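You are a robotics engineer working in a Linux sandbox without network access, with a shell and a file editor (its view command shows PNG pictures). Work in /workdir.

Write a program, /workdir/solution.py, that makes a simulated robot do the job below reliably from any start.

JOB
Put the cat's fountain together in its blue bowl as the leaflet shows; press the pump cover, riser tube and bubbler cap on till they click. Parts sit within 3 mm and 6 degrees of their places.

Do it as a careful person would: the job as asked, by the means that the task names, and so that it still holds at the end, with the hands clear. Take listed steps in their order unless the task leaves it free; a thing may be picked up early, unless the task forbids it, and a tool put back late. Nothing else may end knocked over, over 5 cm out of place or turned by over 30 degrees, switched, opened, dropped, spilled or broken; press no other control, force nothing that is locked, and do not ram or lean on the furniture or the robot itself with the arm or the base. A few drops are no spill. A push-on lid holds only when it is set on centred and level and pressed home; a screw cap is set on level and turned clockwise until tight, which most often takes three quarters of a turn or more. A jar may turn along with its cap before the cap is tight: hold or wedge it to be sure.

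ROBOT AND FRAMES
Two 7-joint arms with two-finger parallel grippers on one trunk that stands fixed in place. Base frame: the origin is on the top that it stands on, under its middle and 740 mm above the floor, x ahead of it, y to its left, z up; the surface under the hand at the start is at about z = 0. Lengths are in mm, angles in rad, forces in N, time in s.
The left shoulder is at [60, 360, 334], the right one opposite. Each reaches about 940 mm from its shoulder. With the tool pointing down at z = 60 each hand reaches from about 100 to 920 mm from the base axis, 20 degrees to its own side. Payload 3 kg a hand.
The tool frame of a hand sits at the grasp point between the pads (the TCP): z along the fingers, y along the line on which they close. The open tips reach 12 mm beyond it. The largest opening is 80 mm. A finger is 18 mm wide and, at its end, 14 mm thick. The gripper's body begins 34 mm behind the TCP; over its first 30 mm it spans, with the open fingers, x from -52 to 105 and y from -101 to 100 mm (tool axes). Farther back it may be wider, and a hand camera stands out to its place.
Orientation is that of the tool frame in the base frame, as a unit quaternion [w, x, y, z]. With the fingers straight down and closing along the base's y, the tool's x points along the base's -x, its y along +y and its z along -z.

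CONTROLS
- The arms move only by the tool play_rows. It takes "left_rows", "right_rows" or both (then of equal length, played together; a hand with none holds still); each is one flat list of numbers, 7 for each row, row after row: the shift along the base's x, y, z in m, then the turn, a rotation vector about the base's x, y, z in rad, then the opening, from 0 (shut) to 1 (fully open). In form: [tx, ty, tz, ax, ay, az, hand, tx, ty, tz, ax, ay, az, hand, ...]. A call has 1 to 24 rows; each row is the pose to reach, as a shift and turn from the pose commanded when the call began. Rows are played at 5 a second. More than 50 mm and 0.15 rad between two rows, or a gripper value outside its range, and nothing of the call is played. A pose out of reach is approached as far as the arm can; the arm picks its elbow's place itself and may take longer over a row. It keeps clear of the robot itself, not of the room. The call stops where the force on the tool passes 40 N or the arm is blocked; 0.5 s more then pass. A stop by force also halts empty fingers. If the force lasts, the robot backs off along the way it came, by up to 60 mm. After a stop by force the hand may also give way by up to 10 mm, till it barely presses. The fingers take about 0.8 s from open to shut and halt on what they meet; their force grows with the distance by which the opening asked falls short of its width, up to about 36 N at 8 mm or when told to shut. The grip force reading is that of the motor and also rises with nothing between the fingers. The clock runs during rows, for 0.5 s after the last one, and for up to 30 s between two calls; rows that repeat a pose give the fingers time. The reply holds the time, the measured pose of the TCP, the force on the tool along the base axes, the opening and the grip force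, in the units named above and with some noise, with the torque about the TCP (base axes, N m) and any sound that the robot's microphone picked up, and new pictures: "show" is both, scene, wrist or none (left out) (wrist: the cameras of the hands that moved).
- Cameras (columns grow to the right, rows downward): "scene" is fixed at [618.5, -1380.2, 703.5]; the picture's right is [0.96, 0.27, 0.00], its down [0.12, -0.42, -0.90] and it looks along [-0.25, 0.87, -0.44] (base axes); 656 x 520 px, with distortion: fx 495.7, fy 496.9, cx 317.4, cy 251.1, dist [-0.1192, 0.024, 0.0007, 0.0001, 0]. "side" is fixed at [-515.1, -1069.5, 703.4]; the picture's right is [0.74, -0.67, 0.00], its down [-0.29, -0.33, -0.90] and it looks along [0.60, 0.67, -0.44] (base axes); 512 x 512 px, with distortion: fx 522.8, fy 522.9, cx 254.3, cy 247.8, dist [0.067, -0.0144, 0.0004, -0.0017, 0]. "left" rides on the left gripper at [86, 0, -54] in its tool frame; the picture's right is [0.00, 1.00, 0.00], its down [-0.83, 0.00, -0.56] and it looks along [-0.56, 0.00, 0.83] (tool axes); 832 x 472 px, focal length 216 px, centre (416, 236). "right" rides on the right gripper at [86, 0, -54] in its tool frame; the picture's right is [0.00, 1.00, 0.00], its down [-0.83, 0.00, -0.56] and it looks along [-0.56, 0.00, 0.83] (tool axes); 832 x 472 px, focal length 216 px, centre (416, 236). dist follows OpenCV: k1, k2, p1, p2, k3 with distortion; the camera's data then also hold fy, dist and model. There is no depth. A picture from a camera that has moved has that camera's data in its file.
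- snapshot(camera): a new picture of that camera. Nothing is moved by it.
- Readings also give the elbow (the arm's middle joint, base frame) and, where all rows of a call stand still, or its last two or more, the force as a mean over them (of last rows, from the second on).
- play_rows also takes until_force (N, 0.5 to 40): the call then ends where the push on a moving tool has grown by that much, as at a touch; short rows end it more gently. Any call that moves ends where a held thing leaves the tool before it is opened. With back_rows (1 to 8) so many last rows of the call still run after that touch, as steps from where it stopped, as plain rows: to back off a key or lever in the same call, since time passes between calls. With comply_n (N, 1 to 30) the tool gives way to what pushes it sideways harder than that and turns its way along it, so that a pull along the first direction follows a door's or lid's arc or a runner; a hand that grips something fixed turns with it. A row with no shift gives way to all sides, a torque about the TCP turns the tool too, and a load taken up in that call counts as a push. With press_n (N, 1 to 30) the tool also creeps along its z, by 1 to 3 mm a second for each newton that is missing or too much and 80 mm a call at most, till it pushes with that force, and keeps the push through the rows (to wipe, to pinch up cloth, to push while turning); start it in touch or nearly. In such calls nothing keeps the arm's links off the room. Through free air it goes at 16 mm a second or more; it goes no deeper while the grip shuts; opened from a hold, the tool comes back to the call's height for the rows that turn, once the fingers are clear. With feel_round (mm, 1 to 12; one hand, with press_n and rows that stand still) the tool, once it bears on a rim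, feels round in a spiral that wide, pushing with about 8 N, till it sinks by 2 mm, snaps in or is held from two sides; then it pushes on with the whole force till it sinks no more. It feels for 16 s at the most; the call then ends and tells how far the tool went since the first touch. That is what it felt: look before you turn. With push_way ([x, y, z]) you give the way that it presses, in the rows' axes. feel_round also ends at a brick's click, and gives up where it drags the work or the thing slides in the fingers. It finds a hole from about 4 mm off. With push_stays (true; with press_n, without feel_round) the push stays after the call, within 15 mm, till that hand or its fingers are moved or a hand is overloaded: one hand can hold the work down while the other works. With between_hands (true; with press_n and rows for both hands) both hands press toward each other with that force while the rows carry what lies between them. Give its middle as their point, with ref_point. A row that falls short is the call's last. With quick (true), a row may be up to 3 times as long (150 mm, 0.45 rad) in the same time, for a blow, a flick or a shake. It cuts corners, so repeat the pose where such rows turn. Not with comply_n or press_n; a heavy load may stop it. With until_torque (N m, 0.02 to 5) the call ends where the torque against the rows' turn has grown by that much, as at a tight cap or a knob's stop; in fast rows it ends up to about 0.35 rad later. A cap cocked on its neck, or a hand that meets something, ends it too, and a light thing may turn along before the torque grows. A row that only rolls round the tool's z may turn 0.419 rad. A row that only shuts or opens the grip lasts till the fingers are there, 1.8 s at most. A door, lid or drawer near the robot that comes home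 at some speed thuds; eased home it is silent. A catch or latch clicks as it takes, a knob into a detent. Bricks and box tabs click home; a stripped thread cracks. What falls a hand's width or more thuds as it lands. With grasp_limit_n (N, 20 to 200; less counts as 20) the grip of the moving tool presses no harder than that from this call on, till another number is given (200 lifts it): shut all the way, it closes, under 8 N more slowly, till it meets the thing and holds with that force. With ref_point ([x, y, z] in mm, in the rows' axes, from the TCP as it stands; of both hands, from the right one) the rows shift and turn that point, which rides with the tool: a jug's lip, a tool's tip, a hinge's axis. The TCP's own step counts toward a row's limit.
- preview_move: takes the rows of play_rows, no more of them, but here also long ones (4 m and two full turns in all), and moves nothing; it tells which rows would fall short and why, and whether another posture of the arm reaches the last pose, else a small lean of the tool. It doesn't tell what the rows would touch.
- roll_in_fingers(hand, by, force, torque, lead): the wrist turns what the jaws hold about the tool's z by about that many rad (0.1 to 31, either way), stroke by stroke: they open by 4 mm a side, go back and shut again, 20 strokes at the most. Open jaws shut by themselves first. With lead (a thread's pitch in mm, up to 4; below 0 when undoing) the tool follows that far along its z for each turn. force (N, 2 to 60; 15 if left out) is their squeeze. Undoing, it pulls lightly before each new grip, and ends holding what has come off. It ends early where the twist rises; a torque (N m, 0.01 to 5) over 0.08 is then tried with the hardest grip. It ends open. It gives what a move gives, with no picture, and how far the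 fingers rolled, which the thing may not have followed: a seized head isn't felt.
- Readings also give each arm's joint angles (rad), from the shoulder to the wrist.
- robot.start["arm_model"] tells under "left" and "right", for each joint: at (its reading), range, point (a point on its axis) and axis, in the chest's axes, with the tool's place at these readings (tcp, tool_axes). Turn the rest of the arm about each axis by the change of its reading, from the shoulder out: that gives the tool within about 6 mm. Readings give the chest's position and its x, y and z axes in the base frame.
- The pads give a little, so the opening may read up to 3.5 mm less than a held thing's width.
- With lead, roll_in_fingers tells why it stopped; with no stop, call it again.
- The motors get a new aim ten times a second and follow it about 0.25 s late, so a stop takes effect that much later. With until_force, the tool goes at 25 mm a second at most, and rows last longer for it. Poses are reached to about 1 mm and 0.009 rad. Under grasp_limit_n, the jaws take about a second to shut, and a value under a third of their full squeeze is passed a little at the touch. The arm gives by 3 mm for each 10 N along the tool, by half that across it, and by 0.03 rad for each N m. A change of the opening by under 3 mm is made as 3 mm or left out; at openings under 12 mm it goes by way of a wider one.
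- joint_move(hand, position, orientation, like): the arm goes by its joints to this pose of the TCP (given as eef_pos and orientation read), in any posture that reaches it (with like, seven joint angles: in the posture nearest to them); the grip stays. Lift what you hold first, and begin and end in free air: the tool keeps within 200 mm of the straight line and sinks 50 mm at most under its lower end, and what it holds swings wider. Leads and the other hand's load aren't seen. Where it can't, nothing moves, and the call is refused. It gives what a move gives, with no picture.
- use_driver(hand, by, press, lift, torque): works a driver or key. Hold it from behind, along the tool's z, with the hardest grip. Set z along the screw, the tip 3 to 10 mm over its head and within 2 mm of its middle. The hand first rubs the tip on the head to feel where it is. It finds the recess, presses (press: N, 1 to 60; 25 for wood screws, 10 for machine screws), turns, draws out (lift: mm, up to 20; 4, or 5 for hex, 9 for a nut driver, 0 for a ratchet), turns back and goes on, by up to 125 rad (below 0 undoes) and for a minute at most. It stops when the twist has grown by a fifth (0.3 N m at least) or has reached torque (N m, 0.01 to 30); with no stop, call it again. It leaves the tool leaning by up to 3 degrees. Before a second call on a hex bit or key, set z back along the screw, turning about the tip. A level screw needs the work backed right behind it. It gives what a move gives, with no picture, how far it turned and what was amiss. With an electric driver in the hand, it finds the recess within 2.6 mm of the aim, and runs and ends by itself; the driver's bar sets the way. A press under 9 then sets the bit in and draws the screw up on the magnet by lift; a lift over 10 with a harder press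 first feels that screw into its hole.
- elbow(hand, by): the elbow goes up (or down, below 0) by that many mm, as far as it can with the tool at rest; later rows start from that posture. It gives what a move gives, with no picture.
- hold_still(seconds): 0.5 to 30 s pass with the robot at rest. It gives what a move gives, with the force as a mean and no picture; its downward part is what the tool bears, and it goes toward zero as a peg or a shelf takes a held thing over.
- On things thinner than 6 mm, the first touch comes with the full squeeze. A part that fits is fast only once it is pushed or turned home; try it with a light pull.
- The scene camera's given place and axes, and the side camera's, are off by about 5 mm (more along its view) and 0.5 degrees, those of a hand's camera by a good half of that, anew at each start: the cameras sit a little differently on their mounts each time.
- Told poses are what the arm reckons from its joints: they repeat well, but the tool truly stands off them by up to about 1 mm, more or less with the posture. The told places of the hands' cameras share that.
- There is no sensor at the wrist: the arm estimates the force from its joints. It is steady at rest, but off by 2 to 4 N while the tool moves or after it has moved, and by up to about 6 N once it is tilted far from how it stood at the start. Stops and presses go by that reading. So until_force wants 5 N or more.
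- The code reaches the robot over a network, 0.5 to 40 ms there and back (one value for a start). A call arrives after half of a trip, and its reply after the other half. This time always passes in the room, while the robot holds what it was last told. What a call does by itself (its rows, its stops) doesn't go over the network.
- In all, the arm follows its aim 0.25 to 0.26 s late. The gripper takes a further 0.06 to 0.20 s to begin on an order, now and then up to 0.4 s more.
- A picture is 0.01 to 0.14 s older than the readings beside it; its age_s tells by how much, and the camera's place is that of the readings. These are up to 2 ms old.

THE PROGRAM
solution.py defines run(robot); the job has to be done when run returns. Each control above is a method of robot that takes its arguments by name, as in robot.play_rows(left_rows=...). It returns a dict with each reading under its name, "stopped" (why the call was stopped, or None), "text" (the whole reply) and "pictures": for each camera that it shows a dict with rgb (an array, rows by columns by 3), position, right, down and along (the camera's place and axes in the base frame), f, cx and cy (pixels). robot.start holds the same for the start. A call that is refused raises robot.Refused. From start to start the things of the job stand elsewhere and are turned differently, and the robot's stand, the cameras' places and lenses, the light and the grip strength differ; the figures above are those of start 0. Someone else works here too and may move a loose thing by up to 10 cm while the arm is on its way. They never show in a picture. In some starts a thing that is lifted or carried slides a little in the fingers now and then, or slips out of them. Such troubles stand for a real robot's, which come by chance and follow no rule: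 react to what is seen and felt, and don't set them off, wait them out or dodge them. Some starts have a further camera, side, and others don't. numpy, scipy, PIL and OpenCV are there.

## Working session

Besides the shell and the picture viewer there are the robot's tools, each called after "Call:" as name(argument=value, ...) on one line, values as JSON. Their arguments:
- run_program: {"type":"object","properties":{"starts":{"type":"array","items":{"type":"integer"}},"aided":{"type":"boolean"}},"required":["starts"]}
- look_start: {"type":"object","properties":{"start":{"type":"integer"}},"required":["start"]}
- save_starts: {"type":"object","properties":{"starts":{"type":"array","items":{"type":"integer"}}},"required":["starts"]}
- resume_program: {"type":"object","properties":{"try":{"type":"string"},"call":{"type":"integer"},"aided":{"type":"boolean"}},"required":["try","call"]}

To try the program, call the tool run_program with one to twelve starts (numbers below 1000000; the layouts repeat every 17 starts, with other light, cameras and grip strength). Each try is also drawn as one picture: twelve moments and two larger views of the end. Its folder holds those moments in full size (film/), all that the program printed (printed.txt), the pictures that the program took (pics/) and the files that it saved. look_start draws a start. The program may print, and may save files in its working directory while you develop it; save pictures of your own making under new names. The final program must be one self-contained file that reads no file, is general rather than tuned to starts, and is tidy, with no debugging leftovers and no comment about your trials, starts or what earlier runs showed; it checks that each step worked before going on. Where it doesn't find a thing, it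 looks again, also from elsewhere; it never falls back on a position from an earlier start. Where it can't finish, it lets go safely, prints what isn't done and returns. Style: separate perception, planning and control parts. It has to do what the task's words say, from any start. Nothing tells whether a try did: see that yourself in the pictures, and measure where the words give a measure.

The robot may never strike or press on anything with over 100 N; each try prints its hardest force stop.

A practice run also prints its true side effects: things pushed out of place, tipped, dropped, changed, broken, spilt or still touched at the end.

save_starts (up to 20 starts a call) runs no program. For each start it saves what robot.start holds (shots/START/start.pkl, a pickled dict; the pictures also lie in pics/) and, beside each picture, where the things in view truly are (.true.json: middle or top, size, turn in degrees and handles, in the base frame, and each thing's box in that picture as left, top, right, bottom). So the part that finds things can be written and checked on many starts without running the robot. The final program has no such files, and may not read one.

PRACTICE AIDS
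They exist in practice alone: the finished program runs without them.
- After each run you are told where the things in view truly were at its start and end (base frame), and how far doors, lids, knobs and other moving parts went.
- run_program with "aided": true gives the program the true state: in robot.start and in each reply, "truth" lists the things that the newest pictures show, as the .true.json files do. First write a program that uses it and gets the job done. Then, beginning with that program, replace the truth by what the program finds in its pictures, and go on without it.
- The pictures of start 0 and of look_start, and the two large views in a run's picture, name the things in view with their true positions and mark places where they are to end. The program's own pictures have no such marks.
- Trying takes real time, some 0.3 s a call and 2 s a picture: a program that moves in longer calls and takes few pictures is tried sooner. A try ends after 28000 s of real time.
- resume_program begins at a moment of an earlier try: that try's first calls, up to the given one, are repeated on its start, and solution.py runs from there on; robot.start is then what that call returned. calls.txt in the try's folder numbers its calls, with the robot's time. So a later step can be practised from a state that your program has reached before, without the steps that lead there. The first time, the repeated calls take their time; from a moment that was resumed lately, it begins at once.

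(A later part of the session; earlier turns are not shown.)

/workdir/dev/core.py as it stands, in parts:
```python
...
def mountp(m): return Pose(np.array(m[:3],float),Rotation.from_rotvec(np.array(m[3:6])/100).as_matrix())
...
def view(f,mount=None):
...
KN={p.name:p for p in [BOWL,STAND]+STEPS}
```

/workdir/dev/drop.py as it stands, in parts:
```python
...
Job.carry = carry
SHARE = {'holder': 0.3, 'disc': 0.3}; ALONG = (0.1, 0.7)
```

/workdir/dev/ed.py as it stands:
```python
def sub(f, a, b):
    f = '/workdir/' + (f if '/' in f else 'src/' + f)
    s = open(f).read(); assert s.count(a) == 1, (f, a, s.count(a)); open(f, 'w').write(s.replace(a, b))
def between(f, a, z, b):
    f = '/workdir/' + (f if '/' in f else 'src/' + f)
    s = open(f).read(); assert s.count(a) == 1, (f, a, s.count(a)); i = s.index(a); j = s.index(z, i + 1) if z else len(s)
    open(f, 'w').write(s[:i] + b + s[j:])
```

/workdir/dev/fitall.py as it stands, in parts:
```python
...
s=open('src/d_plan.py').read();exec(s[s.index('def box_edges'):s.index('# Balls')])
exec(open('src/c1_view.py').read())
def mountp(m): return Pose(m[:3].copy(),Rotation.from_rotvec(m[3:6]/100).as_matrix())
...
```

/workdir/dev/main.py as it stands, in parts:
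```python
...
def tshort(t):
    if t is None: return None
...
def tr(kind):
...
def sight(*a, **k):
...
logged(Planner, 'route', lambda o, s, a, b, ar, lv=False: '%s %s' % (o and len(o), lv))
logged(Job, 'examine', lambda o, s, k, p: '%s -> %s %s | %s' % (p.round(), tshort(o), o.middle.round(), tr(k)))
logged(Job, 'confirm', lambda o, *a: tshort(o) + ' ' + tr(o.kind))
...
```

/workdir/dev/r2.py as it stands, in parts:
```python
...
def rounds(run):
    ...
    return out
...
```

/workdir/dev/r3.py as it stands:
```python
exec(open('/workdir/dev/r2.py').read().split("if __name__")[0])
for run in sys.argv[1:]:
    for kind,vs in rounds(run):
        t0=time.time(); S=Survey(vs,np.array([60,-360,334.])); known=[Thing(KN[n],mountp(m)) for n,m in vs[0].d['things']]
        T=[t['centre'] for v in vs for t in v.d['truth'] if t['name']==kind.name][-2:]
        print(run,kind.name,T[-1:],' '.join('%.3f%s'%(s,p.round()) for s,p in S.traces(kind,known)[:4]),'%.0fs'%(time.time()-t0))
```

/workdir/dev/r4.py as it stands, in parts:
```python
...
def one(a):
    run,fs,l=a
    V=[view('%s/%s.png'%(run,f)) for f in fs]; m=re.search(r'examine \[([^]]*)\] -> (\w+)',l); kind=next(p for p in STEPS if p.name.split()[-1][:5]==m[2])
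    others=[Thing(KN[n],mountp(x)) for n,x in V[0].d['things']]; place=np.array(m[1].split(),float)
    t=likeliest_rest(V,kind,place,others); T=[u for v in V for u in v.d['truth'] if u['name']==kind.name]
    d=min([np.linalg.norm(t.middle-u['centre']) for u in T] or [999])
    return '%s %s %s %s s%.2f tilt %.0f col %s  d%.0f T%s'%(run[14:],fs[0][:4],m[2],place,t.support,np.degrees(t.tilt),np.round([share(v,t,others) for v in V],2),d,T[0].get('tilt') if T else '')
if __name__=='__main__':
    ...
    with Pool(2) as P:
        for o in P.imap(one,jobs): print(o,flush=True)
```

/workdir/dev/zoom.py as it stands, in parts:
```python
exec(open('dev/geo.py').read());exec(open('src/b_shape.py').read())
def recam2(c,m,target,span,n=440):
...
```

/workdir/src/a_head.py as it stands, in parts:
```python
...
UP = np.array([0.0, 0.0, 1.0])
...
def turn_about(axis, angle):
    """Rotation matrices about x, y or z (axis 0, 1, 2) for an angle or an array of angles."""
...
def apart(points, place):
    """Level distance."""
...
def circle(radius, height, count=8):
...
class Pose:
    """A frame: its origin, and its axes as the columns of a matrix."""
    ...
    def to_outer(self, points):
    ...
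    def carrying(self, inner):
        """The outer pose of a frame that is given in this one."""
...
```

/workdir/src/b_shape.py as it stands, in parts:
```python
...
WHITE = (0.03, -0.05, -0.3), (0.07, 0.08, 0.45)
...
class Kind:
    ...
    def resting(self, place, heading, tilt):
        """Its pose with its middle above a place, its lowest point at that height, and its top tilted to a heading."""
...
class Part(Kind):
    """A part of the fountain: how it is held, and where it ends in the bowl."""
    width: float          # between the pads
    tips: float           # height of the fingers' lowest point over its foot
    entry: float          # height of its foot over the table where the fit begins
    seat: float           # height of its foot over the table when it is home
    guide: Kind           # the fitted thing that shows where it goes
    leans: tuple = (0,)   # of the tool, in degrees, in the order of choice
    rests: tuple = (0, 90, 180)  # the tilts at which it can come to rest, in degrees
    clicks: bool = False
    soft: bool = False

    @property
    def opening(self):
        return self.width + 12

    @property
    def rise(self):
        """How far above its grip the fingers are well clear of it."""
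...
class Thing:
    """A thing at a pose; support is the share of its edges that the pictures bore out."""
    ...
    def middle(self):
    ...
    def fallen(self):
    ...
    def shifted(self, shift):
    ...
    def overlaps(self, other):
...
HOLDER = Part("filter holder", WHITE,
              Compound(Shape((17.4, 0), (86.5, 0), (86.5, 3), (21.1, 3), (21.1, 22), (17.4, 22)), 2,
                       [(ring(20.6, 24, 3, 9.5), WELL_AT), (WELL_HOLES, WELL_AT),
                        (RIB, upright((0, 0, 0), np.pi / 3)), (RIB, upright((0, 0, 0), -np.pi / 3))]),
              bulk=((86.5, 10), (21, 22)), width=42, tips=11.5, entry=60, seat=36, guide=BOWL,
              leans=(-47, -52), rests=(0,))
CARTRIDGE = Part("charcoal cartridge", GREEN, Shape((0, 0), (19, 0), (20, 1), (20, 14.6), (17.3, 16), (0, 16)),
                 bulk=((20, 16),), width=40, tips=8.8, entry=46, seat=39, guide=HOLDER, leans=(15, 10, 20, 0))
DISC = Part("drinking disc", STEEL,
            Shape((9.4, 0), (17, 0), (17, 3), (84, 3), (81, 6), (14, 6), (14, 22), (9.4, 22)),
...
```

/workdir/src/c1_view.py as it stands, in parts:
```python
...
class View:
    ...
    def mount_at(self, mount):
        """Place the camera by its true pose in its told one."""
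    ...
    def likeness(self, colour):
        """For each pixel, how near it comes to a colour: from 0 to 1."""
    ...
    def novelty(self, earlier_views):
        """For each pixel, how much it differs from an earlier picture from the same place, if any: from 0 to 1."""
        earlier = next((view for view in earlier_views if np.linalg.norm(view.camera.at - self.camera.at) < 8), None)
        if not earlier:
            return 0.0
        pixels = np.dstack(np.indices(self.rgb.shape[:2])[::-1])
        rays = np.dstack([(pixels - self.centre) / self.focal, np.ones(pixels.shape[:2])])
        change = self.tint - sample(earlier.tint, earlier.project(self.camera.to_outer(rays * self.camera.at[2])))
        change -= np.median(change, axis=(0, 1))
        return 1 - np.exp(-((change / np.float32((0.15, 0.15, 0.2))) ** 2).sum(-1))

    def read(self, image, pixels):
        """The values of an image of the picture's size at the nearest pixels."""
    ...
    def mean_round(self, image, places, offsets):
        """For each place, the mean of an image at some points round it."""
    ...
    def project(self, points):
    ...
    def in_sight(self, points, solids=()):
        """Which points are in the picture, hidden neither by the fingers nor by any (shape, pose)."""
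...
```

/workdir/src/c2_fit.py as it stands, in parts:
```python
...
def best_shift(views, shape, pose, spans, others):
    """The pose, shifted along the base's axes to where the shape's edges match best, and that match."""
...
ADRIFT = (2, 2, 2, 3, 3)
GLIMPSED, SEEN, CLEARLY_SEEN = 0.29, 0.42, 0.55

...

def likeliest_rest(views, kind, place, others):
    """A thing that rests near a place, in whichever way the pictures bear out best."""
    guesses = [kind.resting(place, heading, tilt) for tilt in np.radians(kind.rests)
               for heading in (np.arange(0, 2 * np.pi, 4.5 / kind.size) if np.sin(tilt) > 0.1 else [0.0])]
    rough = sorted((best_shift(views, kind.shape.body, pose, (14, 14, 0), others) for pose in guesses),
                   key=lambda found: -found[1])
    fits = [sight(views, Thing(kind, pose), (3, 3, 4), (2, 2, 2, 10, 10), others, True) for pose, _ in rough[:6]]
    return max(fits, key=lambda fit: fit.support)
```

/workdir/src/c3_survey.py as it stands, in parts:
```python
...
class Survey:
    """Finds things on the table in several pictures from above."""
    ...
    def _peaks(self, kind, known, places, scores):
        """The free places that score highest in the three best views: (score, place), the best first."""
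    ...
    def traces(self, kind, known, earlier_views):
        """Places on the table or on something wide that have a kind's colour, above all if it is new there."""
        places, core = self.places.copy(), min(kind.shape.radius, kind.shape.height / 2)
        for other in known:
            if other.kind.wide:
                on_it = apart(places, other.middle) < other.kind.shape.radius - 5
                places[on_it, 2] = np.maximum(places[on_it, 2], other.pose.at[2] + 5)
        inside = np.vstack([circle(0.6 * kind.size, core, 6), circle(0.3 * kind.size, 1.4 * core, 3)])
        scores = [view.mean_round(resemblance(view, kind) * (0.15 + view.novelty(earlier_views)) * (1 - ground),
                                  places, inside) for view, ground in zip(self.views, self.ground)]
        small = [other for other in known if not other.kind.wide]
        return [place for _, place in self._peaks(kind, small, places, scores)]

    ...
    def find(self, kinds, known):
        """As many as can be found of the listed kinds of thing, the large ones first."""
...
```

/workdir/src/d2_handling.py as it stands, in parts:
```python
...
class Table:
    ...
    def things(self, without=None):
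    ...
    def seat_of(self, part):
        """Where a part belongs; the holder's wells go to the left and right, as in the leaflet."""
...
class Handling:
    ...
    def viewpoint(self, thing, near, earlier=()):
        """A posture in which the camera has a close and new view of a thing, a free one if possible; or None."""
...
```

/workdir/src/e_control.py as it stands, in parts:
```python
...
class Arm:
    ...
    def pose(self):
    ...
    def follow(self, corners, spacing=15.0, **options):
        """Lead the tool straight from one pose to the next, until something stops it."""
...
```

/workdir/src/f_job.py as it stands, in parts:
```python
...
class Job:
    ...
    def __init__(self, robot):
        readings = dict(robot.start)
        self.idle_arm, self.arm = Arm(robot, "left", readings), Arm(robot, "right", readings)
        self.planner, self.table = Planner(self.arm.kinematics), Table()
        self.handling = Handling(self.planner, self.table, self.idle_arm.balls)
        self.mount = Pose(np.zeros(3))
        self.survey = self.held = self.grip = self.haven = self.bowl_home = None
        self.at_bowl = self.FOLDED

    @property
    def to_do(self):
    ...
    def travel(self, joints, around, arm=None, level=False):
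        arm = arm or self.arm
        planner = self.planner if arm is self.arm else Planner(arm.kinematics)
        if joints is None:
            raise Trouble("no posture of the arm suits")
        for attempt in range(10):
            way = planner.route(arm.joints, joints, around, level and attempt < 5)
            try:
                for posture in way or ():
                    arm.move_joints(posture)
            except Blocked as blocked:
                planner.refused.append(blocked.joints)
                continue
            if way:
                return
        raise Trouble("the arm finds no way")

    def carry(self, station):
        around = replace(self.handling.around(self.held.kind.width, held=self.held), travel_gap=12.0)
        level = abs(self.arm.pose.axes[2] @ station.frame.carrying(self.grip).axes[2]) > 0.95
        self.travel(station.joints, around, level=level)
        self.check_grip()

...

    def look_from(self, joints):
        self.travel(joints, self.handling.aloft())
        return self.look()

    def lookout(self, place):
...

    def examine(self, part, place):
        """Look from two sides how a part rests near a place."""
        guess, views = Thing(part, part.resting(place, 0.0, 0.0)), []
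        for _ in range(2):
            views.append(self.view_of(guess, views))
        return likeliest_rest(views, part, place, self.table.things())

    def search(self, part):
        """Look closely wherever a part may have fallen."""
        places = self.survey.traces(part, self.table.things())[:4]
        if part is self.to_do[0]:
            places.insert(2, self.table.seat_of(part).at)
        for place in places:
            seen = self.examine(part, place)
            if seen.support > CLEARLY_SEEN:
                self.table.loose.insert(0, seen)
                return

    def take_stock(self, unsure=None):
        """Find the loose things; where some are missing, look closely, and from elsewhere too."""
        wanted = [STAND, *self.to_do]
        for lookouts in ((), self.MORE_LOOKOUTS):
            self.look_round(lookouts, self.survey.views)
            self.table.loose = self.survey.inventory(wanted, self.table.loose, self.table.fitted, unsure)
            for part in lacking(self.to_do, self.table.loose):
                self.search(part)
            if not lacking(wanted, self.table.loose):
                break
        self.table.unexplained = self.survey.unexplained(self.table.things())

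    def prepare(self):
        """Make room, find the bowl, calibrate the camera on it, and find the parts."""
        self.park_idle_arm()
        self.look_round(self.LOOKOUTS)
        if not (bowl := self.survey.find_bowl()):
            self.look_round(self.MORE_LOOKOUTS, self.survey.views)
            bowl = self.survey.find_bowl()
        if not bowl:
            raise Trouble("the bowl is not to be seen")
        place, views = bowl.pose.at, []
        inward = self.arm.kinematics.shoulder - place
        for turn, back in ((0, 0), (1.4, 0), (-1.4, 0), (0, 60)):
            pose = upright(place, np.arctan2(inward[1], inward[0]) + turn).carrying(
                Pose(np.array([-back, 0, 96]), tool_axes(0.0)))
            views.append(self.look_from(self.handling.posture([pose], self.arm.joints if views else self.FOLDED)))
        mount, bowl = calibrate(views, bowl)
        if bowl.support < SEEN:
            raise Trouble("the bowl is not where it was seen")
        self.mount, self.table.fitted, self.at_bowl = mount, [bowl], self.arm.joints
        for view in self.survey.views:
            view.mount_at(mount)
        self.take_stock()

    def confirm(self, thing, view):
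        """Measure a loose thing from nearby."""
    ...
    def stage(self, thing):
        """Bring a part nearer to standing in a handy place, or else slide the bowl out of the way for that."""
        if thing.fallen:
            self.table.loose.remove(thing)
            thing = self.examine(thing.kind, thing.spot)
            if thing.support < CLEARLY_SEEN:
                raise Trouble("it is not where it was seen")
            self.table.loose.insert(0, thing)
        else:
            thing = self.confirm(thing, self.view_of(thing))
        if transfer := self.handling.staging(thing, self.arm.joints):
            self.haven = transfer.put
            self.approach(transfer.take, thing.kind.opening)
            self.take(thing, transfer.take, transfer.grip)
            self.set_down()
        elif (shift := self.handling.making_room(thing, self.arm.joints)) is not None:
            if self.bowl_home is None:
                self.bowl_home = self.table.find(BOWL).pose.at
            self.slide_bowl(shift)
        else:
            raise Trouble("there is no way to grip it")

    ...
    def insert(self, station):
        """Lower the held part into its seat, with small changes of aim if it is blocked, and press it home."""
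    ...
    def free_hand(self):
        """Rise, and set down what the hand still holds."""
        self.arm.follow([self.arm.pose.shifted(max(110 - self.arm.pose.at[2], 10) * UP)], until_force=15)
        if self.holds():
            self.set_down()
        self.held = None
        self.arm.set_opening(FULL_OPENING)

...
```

```bash
cd /workdir && grep -n "^def \|^GLIMPSED" src/c2_fit.py src/c3_survey.py && python3 - <<'E'
exec(open('dev/ed.py').read())
between('c2_fit.py','def likeliest_rest','','''def resemblance(view, part):
    """For each pixel, how well it may belong to a part: from 0 to 1."""
    return np.sqrt(np.max([view.likeness(colour) for colour in (part.colour, part.face or part.colour)], axis=0))


def shown(view, image, points, things):
    """The mean of an image at those points that no thing hides, or 0."""
    seen = view.in_sight(points, [(thing.kind.shape.body, thing.pose) for thing in things])
    return view.read(image, view.project(points[seen])).sum() / max(seen.sum(), 1)


def has_its_colour(view, thing, others):
    corners = thing.kind.shape.body.corners
    points = np.vstack([circle(radius, z) for radius, z in (corners + np.roll(corners, 2, axis=0)) / 2])
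    return shown(view, resemblance(view, thing.kind), thing.pose.to_outer(points), others) > 0.3


def right_way_round(views, thing):
    """A thing whose ends differ mainly in colour, end for end if the pictures have it so."""
    part = thing.kind
    turned = replace(thing, pose=thing.pose.carrying(Pose(part.shape.height * UP, turn_about(0, np.pi))))
    face = circle(part.shape.radius / 2, part.shape.height + 1)

    def face_seen(way):
        points = way.pose.to_outer(face)
        return sum(shown(view, np.sqrt(view.likeness(part.face)) - 0.35, points, [way]) for view in views)

    return max(thing, turned, key=face_seen)


def likeliest_rest(views, part, place, others):
    """A part that rests near a place, in whichever way the pictures bear out best; or None."""
    guesses = [part.resting(place, heading, tilt) for tilt in np.radians(part.rests)
               for heading in (np.arange(0, 2 * np.pi, 4.5 / part.size) if np.sin(tilt) > 0.1 else [0.0])]
    span = 8 + min(part.size, 40) / 2
    rough = sorted((best_shift(views, part.shape.body, pose, (span, span, 0), others) for pose in guesses),
                   key=lambda found: -found[1])
    fits = [sight(views, Thing(part, pose), (3, 3, 5), (2, 2, 2, 10, 10), others, True) for pose, _ in rough[:8]]
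    fits = [fit for fit in fits if fit.support > SEEN and any(has_its_colour(view, fit, others) for view in views)]
    best = max(fits, key=lambda fit: fit.support, default=None)
    return right_way_round(views, best) if best and part.face else best
''')
sub('c2_fit.py','GLIMPSED, SEEN, CLEARLY_SEEN = 0.29, 0.42, 0.55','GLIMPSED, SEEN = 0.29, 0.42')
sub('b_shape.py','''    clicks: bool = False
''','''    face: tuple = None    # the colour of its top, where that tells which way is up
    clicks: bool = False
''')
sub('b_shape.py','''guide=HOLDER, leans=(15, 10, 20, 0))''','''guide=HOLDER,
                 leans=(15, 10, 20, 0), face=WHITE)''')
between('f_job.py','    def examine(self, part, place):','    def take_stock','''    def examine(self, part, place):
        """Look, from two sides if possible, how a part rests near a place; None if it is not there."""
        guess, views = Thing(part, part.resting(place, 0.0, 0.0)), []
        while len(views) < 2 and (joints := self.handling.viewpoint(guess, self.arm.joints, views)) is not None:
            views.append(self.look_from(joints))
        return likeliest_rest(views, part, place, self.table.things()) if views else None

    def search(self, part):
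        """Look closely wherever a part may have fallen."""
        places = self.survey.traces(part, self.table.things(), self.first_views)[:4]
        if part is self.to_do[0]:
            places.insert(2, self.table.seat_of(part).at)
        for place in places:
            seen = self.examine(part, place)
            if seen and not any(seen.overlaps(other) for other in self.table.loose if not other.kind.wide):
                self.table.loose.insert(0, seen)
                return

''')
sub('f_job.py','''            thing = self.examine(thing.kind, thing.spot)
            if thing.support < CLEARLY_SEEN:
''','''            if not (thing := self.examine(thing.kind, thing.spot)):
''')
sub('f_job.py','''            view.mount_at(mount)
        self.take_stock()
''','''            view.mount_at(mount)
        self.take_stock()
        self.first_views = self.survey.views
''')
sub('f_job.py','''        self.at_bowl = self.FOLDED
''','''        self.at_bowl, self.first_views = self.FOLDED, []
''')
sub('f_job.py','''    def look_from(self, joints):
        self.travel''','''    def look_from(self, joints):
        if self.arm.pose.at[2] < 75:
            self.rise(90)
        self.travel''')
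sub('f_job.py','''    def carry(self, station):''','''    def rise(self, height):
        self.arm.follow([self.arm.pose.shifted(max(height - self.arm.pose.at[2], 10) * UP)], until_force=15)

    def carry(self, station):''')
sub('f_job.py','''        self.arm.follow([self.arm.pose.shifted(max(110 - self.arm.pose.at[2], 10) * UP)], until_force=15)
        if self.holds''','''        self.rise(110)
        if self.holds''')
sub('f_job.py','''            except Blocked as blocked:
                planner.refused.append(blocked.joints)
                continue
''','''            except Blocked as blocked:
                planner.refused.append(blocked.joints)
                if np.abs(blocked.joints - joints).max() < 0.15:
                    break
                continue
''')
sub('dev/main.py',"(p.round(), tshort(o), o.middle.round(), tr(k))","(p.round(), tshort(o), o and o.middle.round(), tr(k))")
sub('dev/r4.py',"""    t=likeliest_rest(V,kind,place,others); T""","""    t=likeliest_rest(V,kind,place,others)
    if not t: return
    T""")
sub('dev/r4.py',"print(o,flush=True)","o and print(o,flush=True)")
sub('dev/r3.py',"' '.join('%.3f%s'%(s,p.round()) for s,p in S.traces(kind,known)[:4])","*[p.round() for p in S.traces(kind,known,[v.earlier for v in vs])[:4]]")
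E
export OMP_NUM_THREADS=1 OPENBLAS_NUM_THREADS=1; python3 dev/r3.py 024_start{0,2,7,8,10,13} 022_start11 && time python3 dev/r4.py 024
```

```text
src/c2_fit.py:3:def nudged(pose, change):
src/c2_fit.py:8:def best_shift(views, shape, pose, spans, others):
src/c2_fit.py:26:def best_turn(views, shape, pose):
src/c2_fit.py:39:def settle(views, shape, place, spread, others=(), reaches=(3.0, 2.0, 1.5)):
src/c2_fit.py:69:def sight(views, guess, spans, spread, others=(), any_turn=False):
src/c2_fit.py:90:def calibrate(views, bowl):
src/c2_fit.py:112:GLIMPSED, SEEN, CLEARLY_SEEN = 0.29, 0.42, 0.55
src/c2_fit.py:115:def measurable(view, thing, others):
src/c2_fit.py:120:def track(view, guess, others, spans=(7, 7, 9), spread=ADRIFT, any_turn=False):
src/c2_fit.py:126:def likeliest_rest(views, kind, place, others):
src/c3_survey.py:3:def agreed(fits, within=5):
src/c3_survey.py:13:def lacking(kinds, things):
024_start0 pump motor [[201.0, -243.0, 11.0]] [ 198. -241.    0.] [ 388. -156.    5.] [ 163. -926.    0.] [ 208. -591.    0.] 1s
024_start0 pump cover [[160.0, -180.0, 14.0]] [ 158. -181.    0.] [ 298. -326.    5.] [ 338. -601.    5.] [ 378. -596.    5.] 1s
024_start2 pump motor [[263.0, -296.0, 11.0]] [ 259. -290.    0.] [ 379. -610.    5.] [ 194. -515.    0.] [ 174. -515.    0.] 1s
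024_start2 pump cover [[436.0, -258.0, 16.0]] [ 435. -254.    0.] [ 330. -594.    5.] [ 340. -629.    5.] [ 380. -629.    5.] 1s
024_start7 foam sleeve [[339.0, -431.0, 73.0]] [ 358. -392.    5.] [ 363. -497.    5.] [ 328. -322.    5.] [ 418. -352.    0.] 1s
024_start8 pump motor [[237.0, -243.0, 11.0]] [ 239. -246.    0.] 1s
024_start8 impeller [[263.0, -492.0, 14.0]] [ 269. -496.    5.] [ 314. -636.    5.] [ 339. -641.    5.] [ 339. -616.    5.] 1s
024_start10 pump motor [[259.0, -255.0, 11.0]] [ 258. -258.    0.] [ 228. -538.    0.] [ 188. -588.    0.] [ 208. -593.    0.] 1s
024_start13 riser tube [[441.0, -582.0, 12.0]] [ 437. -593.    5.] [ 407. -608.    5.] [ 372. -613.    5.] [ 347. -623.    5.] 1s
022_start11 charcoal cartridge [[173.0, -721.0, 8.0]] [ 377. -404.   41.] [ 287. -379.   41.] [ 287. -404.   41.] [ 297. -474.    0.] 1s
022_start11 spout cup [] [ 198. -274.    0.] 1s
0 s047 motor [ 203. -241.    0.] s0.71 tilt 1 col [0.64 0.46]  d1 T0
10 s026 cap [ 348. -792.    0.] s0.79 tilt 1 col [0.23 0.76]  d2 T0
10 s071 motor [ 258. -258.    0.] s0.71 tilt 179 col [0.73 0.34]  d1 T180
10 s097 motor [ 268. -231.   -0.] s0.46 tilt 92 col [0.65 0.25]  d0 T92
13 s166 tube [ 472. -588.    0.] s0.56 tilt 90 col [0.79 0.67]  d5 T90
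13 s182 tube [ 302. -523.    0.] s0.48 tilt 91 col [0.9 0.2]  d121 T90
13 s216 tube [ 473. -587.    0.] s0.60 tilt 91 col [0.4  0.22]  d4 T90
13 s225 tube [208.   8.   0.] s0.44 tilt 86 col [0.75 0.39]  d632 T90
13 s302 tube [214.  13.   0.] s0.56 tilt 90 col [0.75 0.37]  d632 T90
2 s072 motor [ 259. -290.    0.] s0.57 tilt 0 col [0.67 0.69]  d0 T0
2 s159 cover [ 440. -269.    0.] s0.58 tilt 92 col [0.61 0.64]  d0 T90
2 s163 cover [ 436. -258.    0.] s0.55 tilt 91 col [0.63 0.47]  d0 T90
2 s232 sleev [ 205. -534.    0.] s0.63 tilt 0 col [0.89 0.76]  d1 T0
2 s276 sleev [ 215. -554.    0.] s0.61 tilt 0 col [0.79 0.75]  d1 T0
7 s198 tube [ 243. -706.    0.] s0.84 tilt 89 col [0.94 0.73]  d2 T90
7 s202 tube [ 303. -526.    0.] s0.49 tilt 87 col [0.95 0.3 ]  d201 T90
7 s208 tube [ 258. -761.    0.] s0.72 tilt 89 col [0.34 0.81]  d2 T90
7 s215 tube [208.   9.   0.] s0.52 tilt 92 col [0.72 0.56]  d751 T90
7 s232 tube [ 247. -716.    0.] s0.87 tilt 91 col [0.89 0.85]  d2 T90
8 s066 motor [ 239. -246.    0.] s0.67 tilt 0 col [0.73 0.55]  d0 T0
8 s116 impel [209. -91.   0.] s0.47 tilt 97 col [0.44 0.29]  d999 T
8 s184 impel [ 174. -536.    0.] s0.61 tilt 179 col [0.5  0.65]  d111 T75
8 s188 impel [ 158. -528.   -4.] s0.53 tilt 177 col [0.44 0.66]  d109 T75
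real	0m17.494s
user	0m33.062s
sys	0m0.294s
```

```bash
cd /workdir && python3 - <<'E'
exec(open('dev/ed.py').read())
sub('c3_survey.py','''        inside = np.vstack([circle(0.6 * kind.size, core, 6), circle(0.3 * kind.size, 1.4 * core, 3)])
        scores = [view.mean_round(resemblance(view, kind) * (0.15 + view.novelty(earlier_views)) * (1 - ground),
                                  places, inside) for view, ground in zip(self.views, self.ground)]
''','''        inside = np.vstack([circle(0.8 * kind.size, core, 6), circle(0.35 * kind.size, 1.4 * core, 3)])
        images = [np.sqrt(view.likeness(kind.colour)) * (0.15 + view.novelty(earlier_views)) * (1 - ground)
                  for view, ground in zip(self.views, self.ground)]
        scores = [view.mean_round(image, places, inside) for view, image in zip(self.views, images)]
''')
between('c2_fit.py','def resemblance','def shown','')
between('c2_fit.py','def has_its_colour','def right_way_round','''def has_its_colour(view, thing, others):
    part, corners = thing.kind, thing.kind.shape.body.corners
    points = np.vstack([circle(radius, z) for radius, z in (corners + np.roll(corners, 2, axis=0)) / 2])
    likeness = np.maximum(view.likeness(part.colour), view.likeness(part.face or part.colour))
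    return shown(view, np.sqrt(likeness), thing.pose.to_outer(points), others) > 0.3


''')
E
python3 dev/r3.py 024_start{0,2,8,10,13} 022_start11; sed -n 256,300p runs/022_start11/log.txt | grep -e inventory -e fitting | cut -c1-300
sed -i 's/ALONG = (0.1, 0.7)/ALONG = (0.05, 0.6)/; s/SHARE = .*; ALONG/SHARE = {"holder": 0.25, "disc": 0.25, "motor": 0.25, "cover": 0.3, "impeller": 0.4, "sleeve": 0.4, "tube": 0.5, "cartridge": 0.8, "cup": 0.9, "cap": 0.9}; ALONG/' dev/drop.py; python3 build.py dev/rec.py dev/main.py dev/drop.py
```

```text
024_start0 pump motor [[201.0, -243.0, 11.0]] [ 198. -241.    0.] [ 388. -161.    5.] [ 208. -591.    0.] [ 163. -926.    0.] 1s
024_start0 pump cover [[160.0, -180.0, 14.0]] [ 153. -181.    0.] [ 338. -601.    5.] [ 378. -596.    5.] [ 158. -586.    0.] 1s
024_start2 pump motor [[263.0, -296.0, 11.0]] [ 264. -295.    0.] [ 379. -610.    5.] [ 204. -520.    0.] [ 169. -575.    0.] 1s
024_start2 pump cover [[436.0, -258.0, 16.0]] [ 435. -259.    0.] [ 325. -599.    5.] [ 335. -629.    5.] [ 385. -624.    5.] 1s
024_start8 pump motor [[237.0, -243.0, 11.0]] [ 239. -246.    0.] 1s
024_start8 impeller [[263.0, -492.0, 14.0]] [ 314. -631.    5.] [ 339. -636.    5.] [ 269. -501.    5.] [ 419. -616.    5.] 1s
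024_start10 pump motor [[259.0, -255.0, 11.0]] [ 258. -253.    0.] [ 188. -588.    0.] [ 223. -533.    0.] [ 253. -198.    0.] 1s
024_start13 riser tube [[441.0, -582.0, 12.0]] [ 437. -593.    5.] [ 402. -608.    5.] [ 432. -568.    5.] [ 372. -623.    5.] 1s
022_start11 charcoal cartridge [[173.0, -721.0, 8.0]] [ 367. -429.   41.] [ 377. -359.   41.] [ 307. -344.   41.] [ 297. -429.   41.] 1s
022_start11 spout cup [] [ 198. -269.    0.] 1s
   # inventory disc [ 380.5 -167.2    0. ] tilt0.0 s0.87; cup [ 139.8 -214.9   -0. ] tilt0.0 s0.90; cap [ 264.2 -842.6   -0. ] tilt0.0 s0.83; stand [ 189.2 -498.7   -0. ] tilt0.0 s0.78; cartr [ 118.5 -596.2   -0. ] tilt0.0 s0.82; cartr [ 174.  -720.4   -0. ] tilt0.0 s0.85
   # fitting ===== cartr [ 118.5 -596.2   -0. ] tilt0.0 s0.82 lean 15 h -135 -70 roll 0 put [ 336. -340.   39.] q [-0.18  0.39 -0.63  2.78  2.5  -0.06 -0.91] [ 0.79  0.25 -0.36  2.63  2.62 -0.35 -0.98]
```

```bash
cd /workdir && cat > /tmp/r5.py <<'E'
exec(open('/workdir/dev/r2.py').read().split("if __name__")[0])
TR={('022_start11','charcoal cartridge'):(118,-596,0),('022_start11','spout cup'):(197,-268,0)}
for run in sys.argv[1:]:
    for kind,vs in rounds(run):
        S=Survey(vs,np.array([60,-360,334.])); known=[Thing(KN[n],mountp(m)) for n,m in vs[0].d['things']]
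        T=np.array(TR.get((run,kind.name)) or [t['centre'] for v in vs for t in v.d['truth'] if t['name']==kind.name][-1]); out=[]
        nov=[v.novelty([u.earlier for u in vs]) for v in vs]
        places, core = S.places.copy(), min(kind.shape.radius, kind.shape.height / 2)
        for other in known:
            if other.kind.wide:
                on_it = apart(places, other.middle) < other.kind.shape.radius - 5
                places[on_it, 2] = np.maximum(places[on_it, 2], other.pose.at[2] + 5)
        for ex,b,r,sq in ((.5,.15,.6,1),(1,.15,.6,1),(.5,.05,.6,2),(.75,.05,.6,2),(1,.05,.6,2),(1,.05,.8,2)):
            inside = np.vstack([circle(r * kind.size, core, 6), circle(0.3 * kind.size, 1.4 * core, 3)])
            sc=[v.mean_round(v.likeness(kind.colour)**ex*(b+n**sq)*(1-g),places,inside) for v,n,g in zip(vs,nov,S.ground)]
            P=S._peaks(kind,[o for o in known if not o.kind.wide],places,sc)
            t=max([s for s,p in P if apart(p,T)<22] or [0]); f=max([s for s,p in P if apart(p,T)>=35] or [t/5]); out.append(round(t/f,1))
        print(run,kind.name[-6:],*out)
E
python3 /tmp/r5.py 024_start{0,2,8,10,13} 022_start11
```

```text
024_start0  motor 3.1 3.2 3.8 4.3 4.7 4.8
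024_start0  cover 1.7 1.5 1.7 1.7 1.6 1.7
024_start2  motor 1.9 2.2 2.3 2.4 2.5 2.5
024_start2  cover 1.4 1.4 1.5 1.5 1.5 1.4
024_start8  motor 5.0 5.0 5.0 5.0 5.0 5.0
024_start8 peller 1.1 0.9 1.4 1.2 1.1 0.9
024_start10  motor 4.3 3.4 5.0 5.0 5.0 5.0
024_start13 r tube 1.1 1.2 1.4 1.3 1.3 1.3
022_start11 tridge 0.0 0.0 0.0 0.0 0.0 0.0
022_start11 ut cup 5.0 5.0 5.0 5.0 5.0 5.0
```

```bash
cd /workdir && python3 - <<'E'
exec(open('dev/ed.py').read())
sub('c1_view.py','''        return 1 - np.exp(-((change / np.float32((0.15, 0.15, 0.2))) ** 2).sum(-1))
''','''        return minimum_filter(1 - np.exp(-((change / np.float32((0.15, 0.15, 0.2))) ** 2).sum(-1)), 3)
''')
E
sed -i 's/for ex,b,r,sq in .*/for ex,b,r,sq in ((.5,.15,.6,1),(.5,.05,.6,1),(.5,.05,.6,2),(.5,.03,.6,2),(.75,.05,.6,2),(1,.05,.6,2)):/' /tmp/r5.py; python3 /tmp/r5.py 024_start{0,2,8,13}
```

```text
024_start0  motor 3.3 3.7 3.9 4.0 4.6 5.0
024_start0  cover 1.8 1.8 1.8 1.8 1.7 1.6
024_start2  motor 2.2 2.4 2.6 2.7 2.7 2.8
024_start2  cover 1.4 1.4 1.4 1.4 1.5 1.5
024_start8  motor 5.0 5.0 5.0 5.0 5.0 5.0
024_start8 peller 1.2 1.3 1.4 1.5 1.3 1.1
024_start13 r tube 1.2 1.3 1.3 1.3 1.3 1.3
```

```bash
cd /workdir && python3 - <<'E'
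exec(open('dev/ed.py').read())
sub('c3_survey.py','circle(0.8 * kind.size, core, 6), circle(0.35 * kind.size, 1.4 * core, 3)','circle(0.6 * kind.size, core, 6), circle(0.3 * kind.size, 1.4 * core, 3)')
sub('c3_survey.py','(0.15 + view.novelty','(0.05 + view.novelty')
sub('f_job.py','''        places = self.survey.traces(part, self.table.things(), self.first_views)[:4]
''','''        known = self.table.things()
        places = [thing.pose.at for thing in self.survey.find([part], known)]
        places += self.survey.traces(part, known, self.first_views)[:4]
''')
E
python3 build.py dev/rec.py dev/main.py dev/drop.py && (python3 dev/p1.py 0 7 & python3 dev/p1.py 1 14; wait)
```

```text
0 6 ['impe l15']
1 10 ['moto stage [ 68. -18.] l-55 back4 gaps[10.2  1.9] d70 2s ', 'back', 'impe stage  l-45 back0 gaps[13.2  1.1] d70 1s ']
7 8 ['moto stage  l-45 back0 gaps[12.8 10.9] d25 1s ', 'impe stage  l-45 back0 gaps[14.6  6.8] d69 1s ']
14 9 ['moto stage [ 68. -18.] l-55 back4 gaps[10.2  4.2] d45 1s ', 'back', 'impe stage [68. 18.] l-55 back8 gaps[11.4  1. ] d70 1s ', 'back']
```

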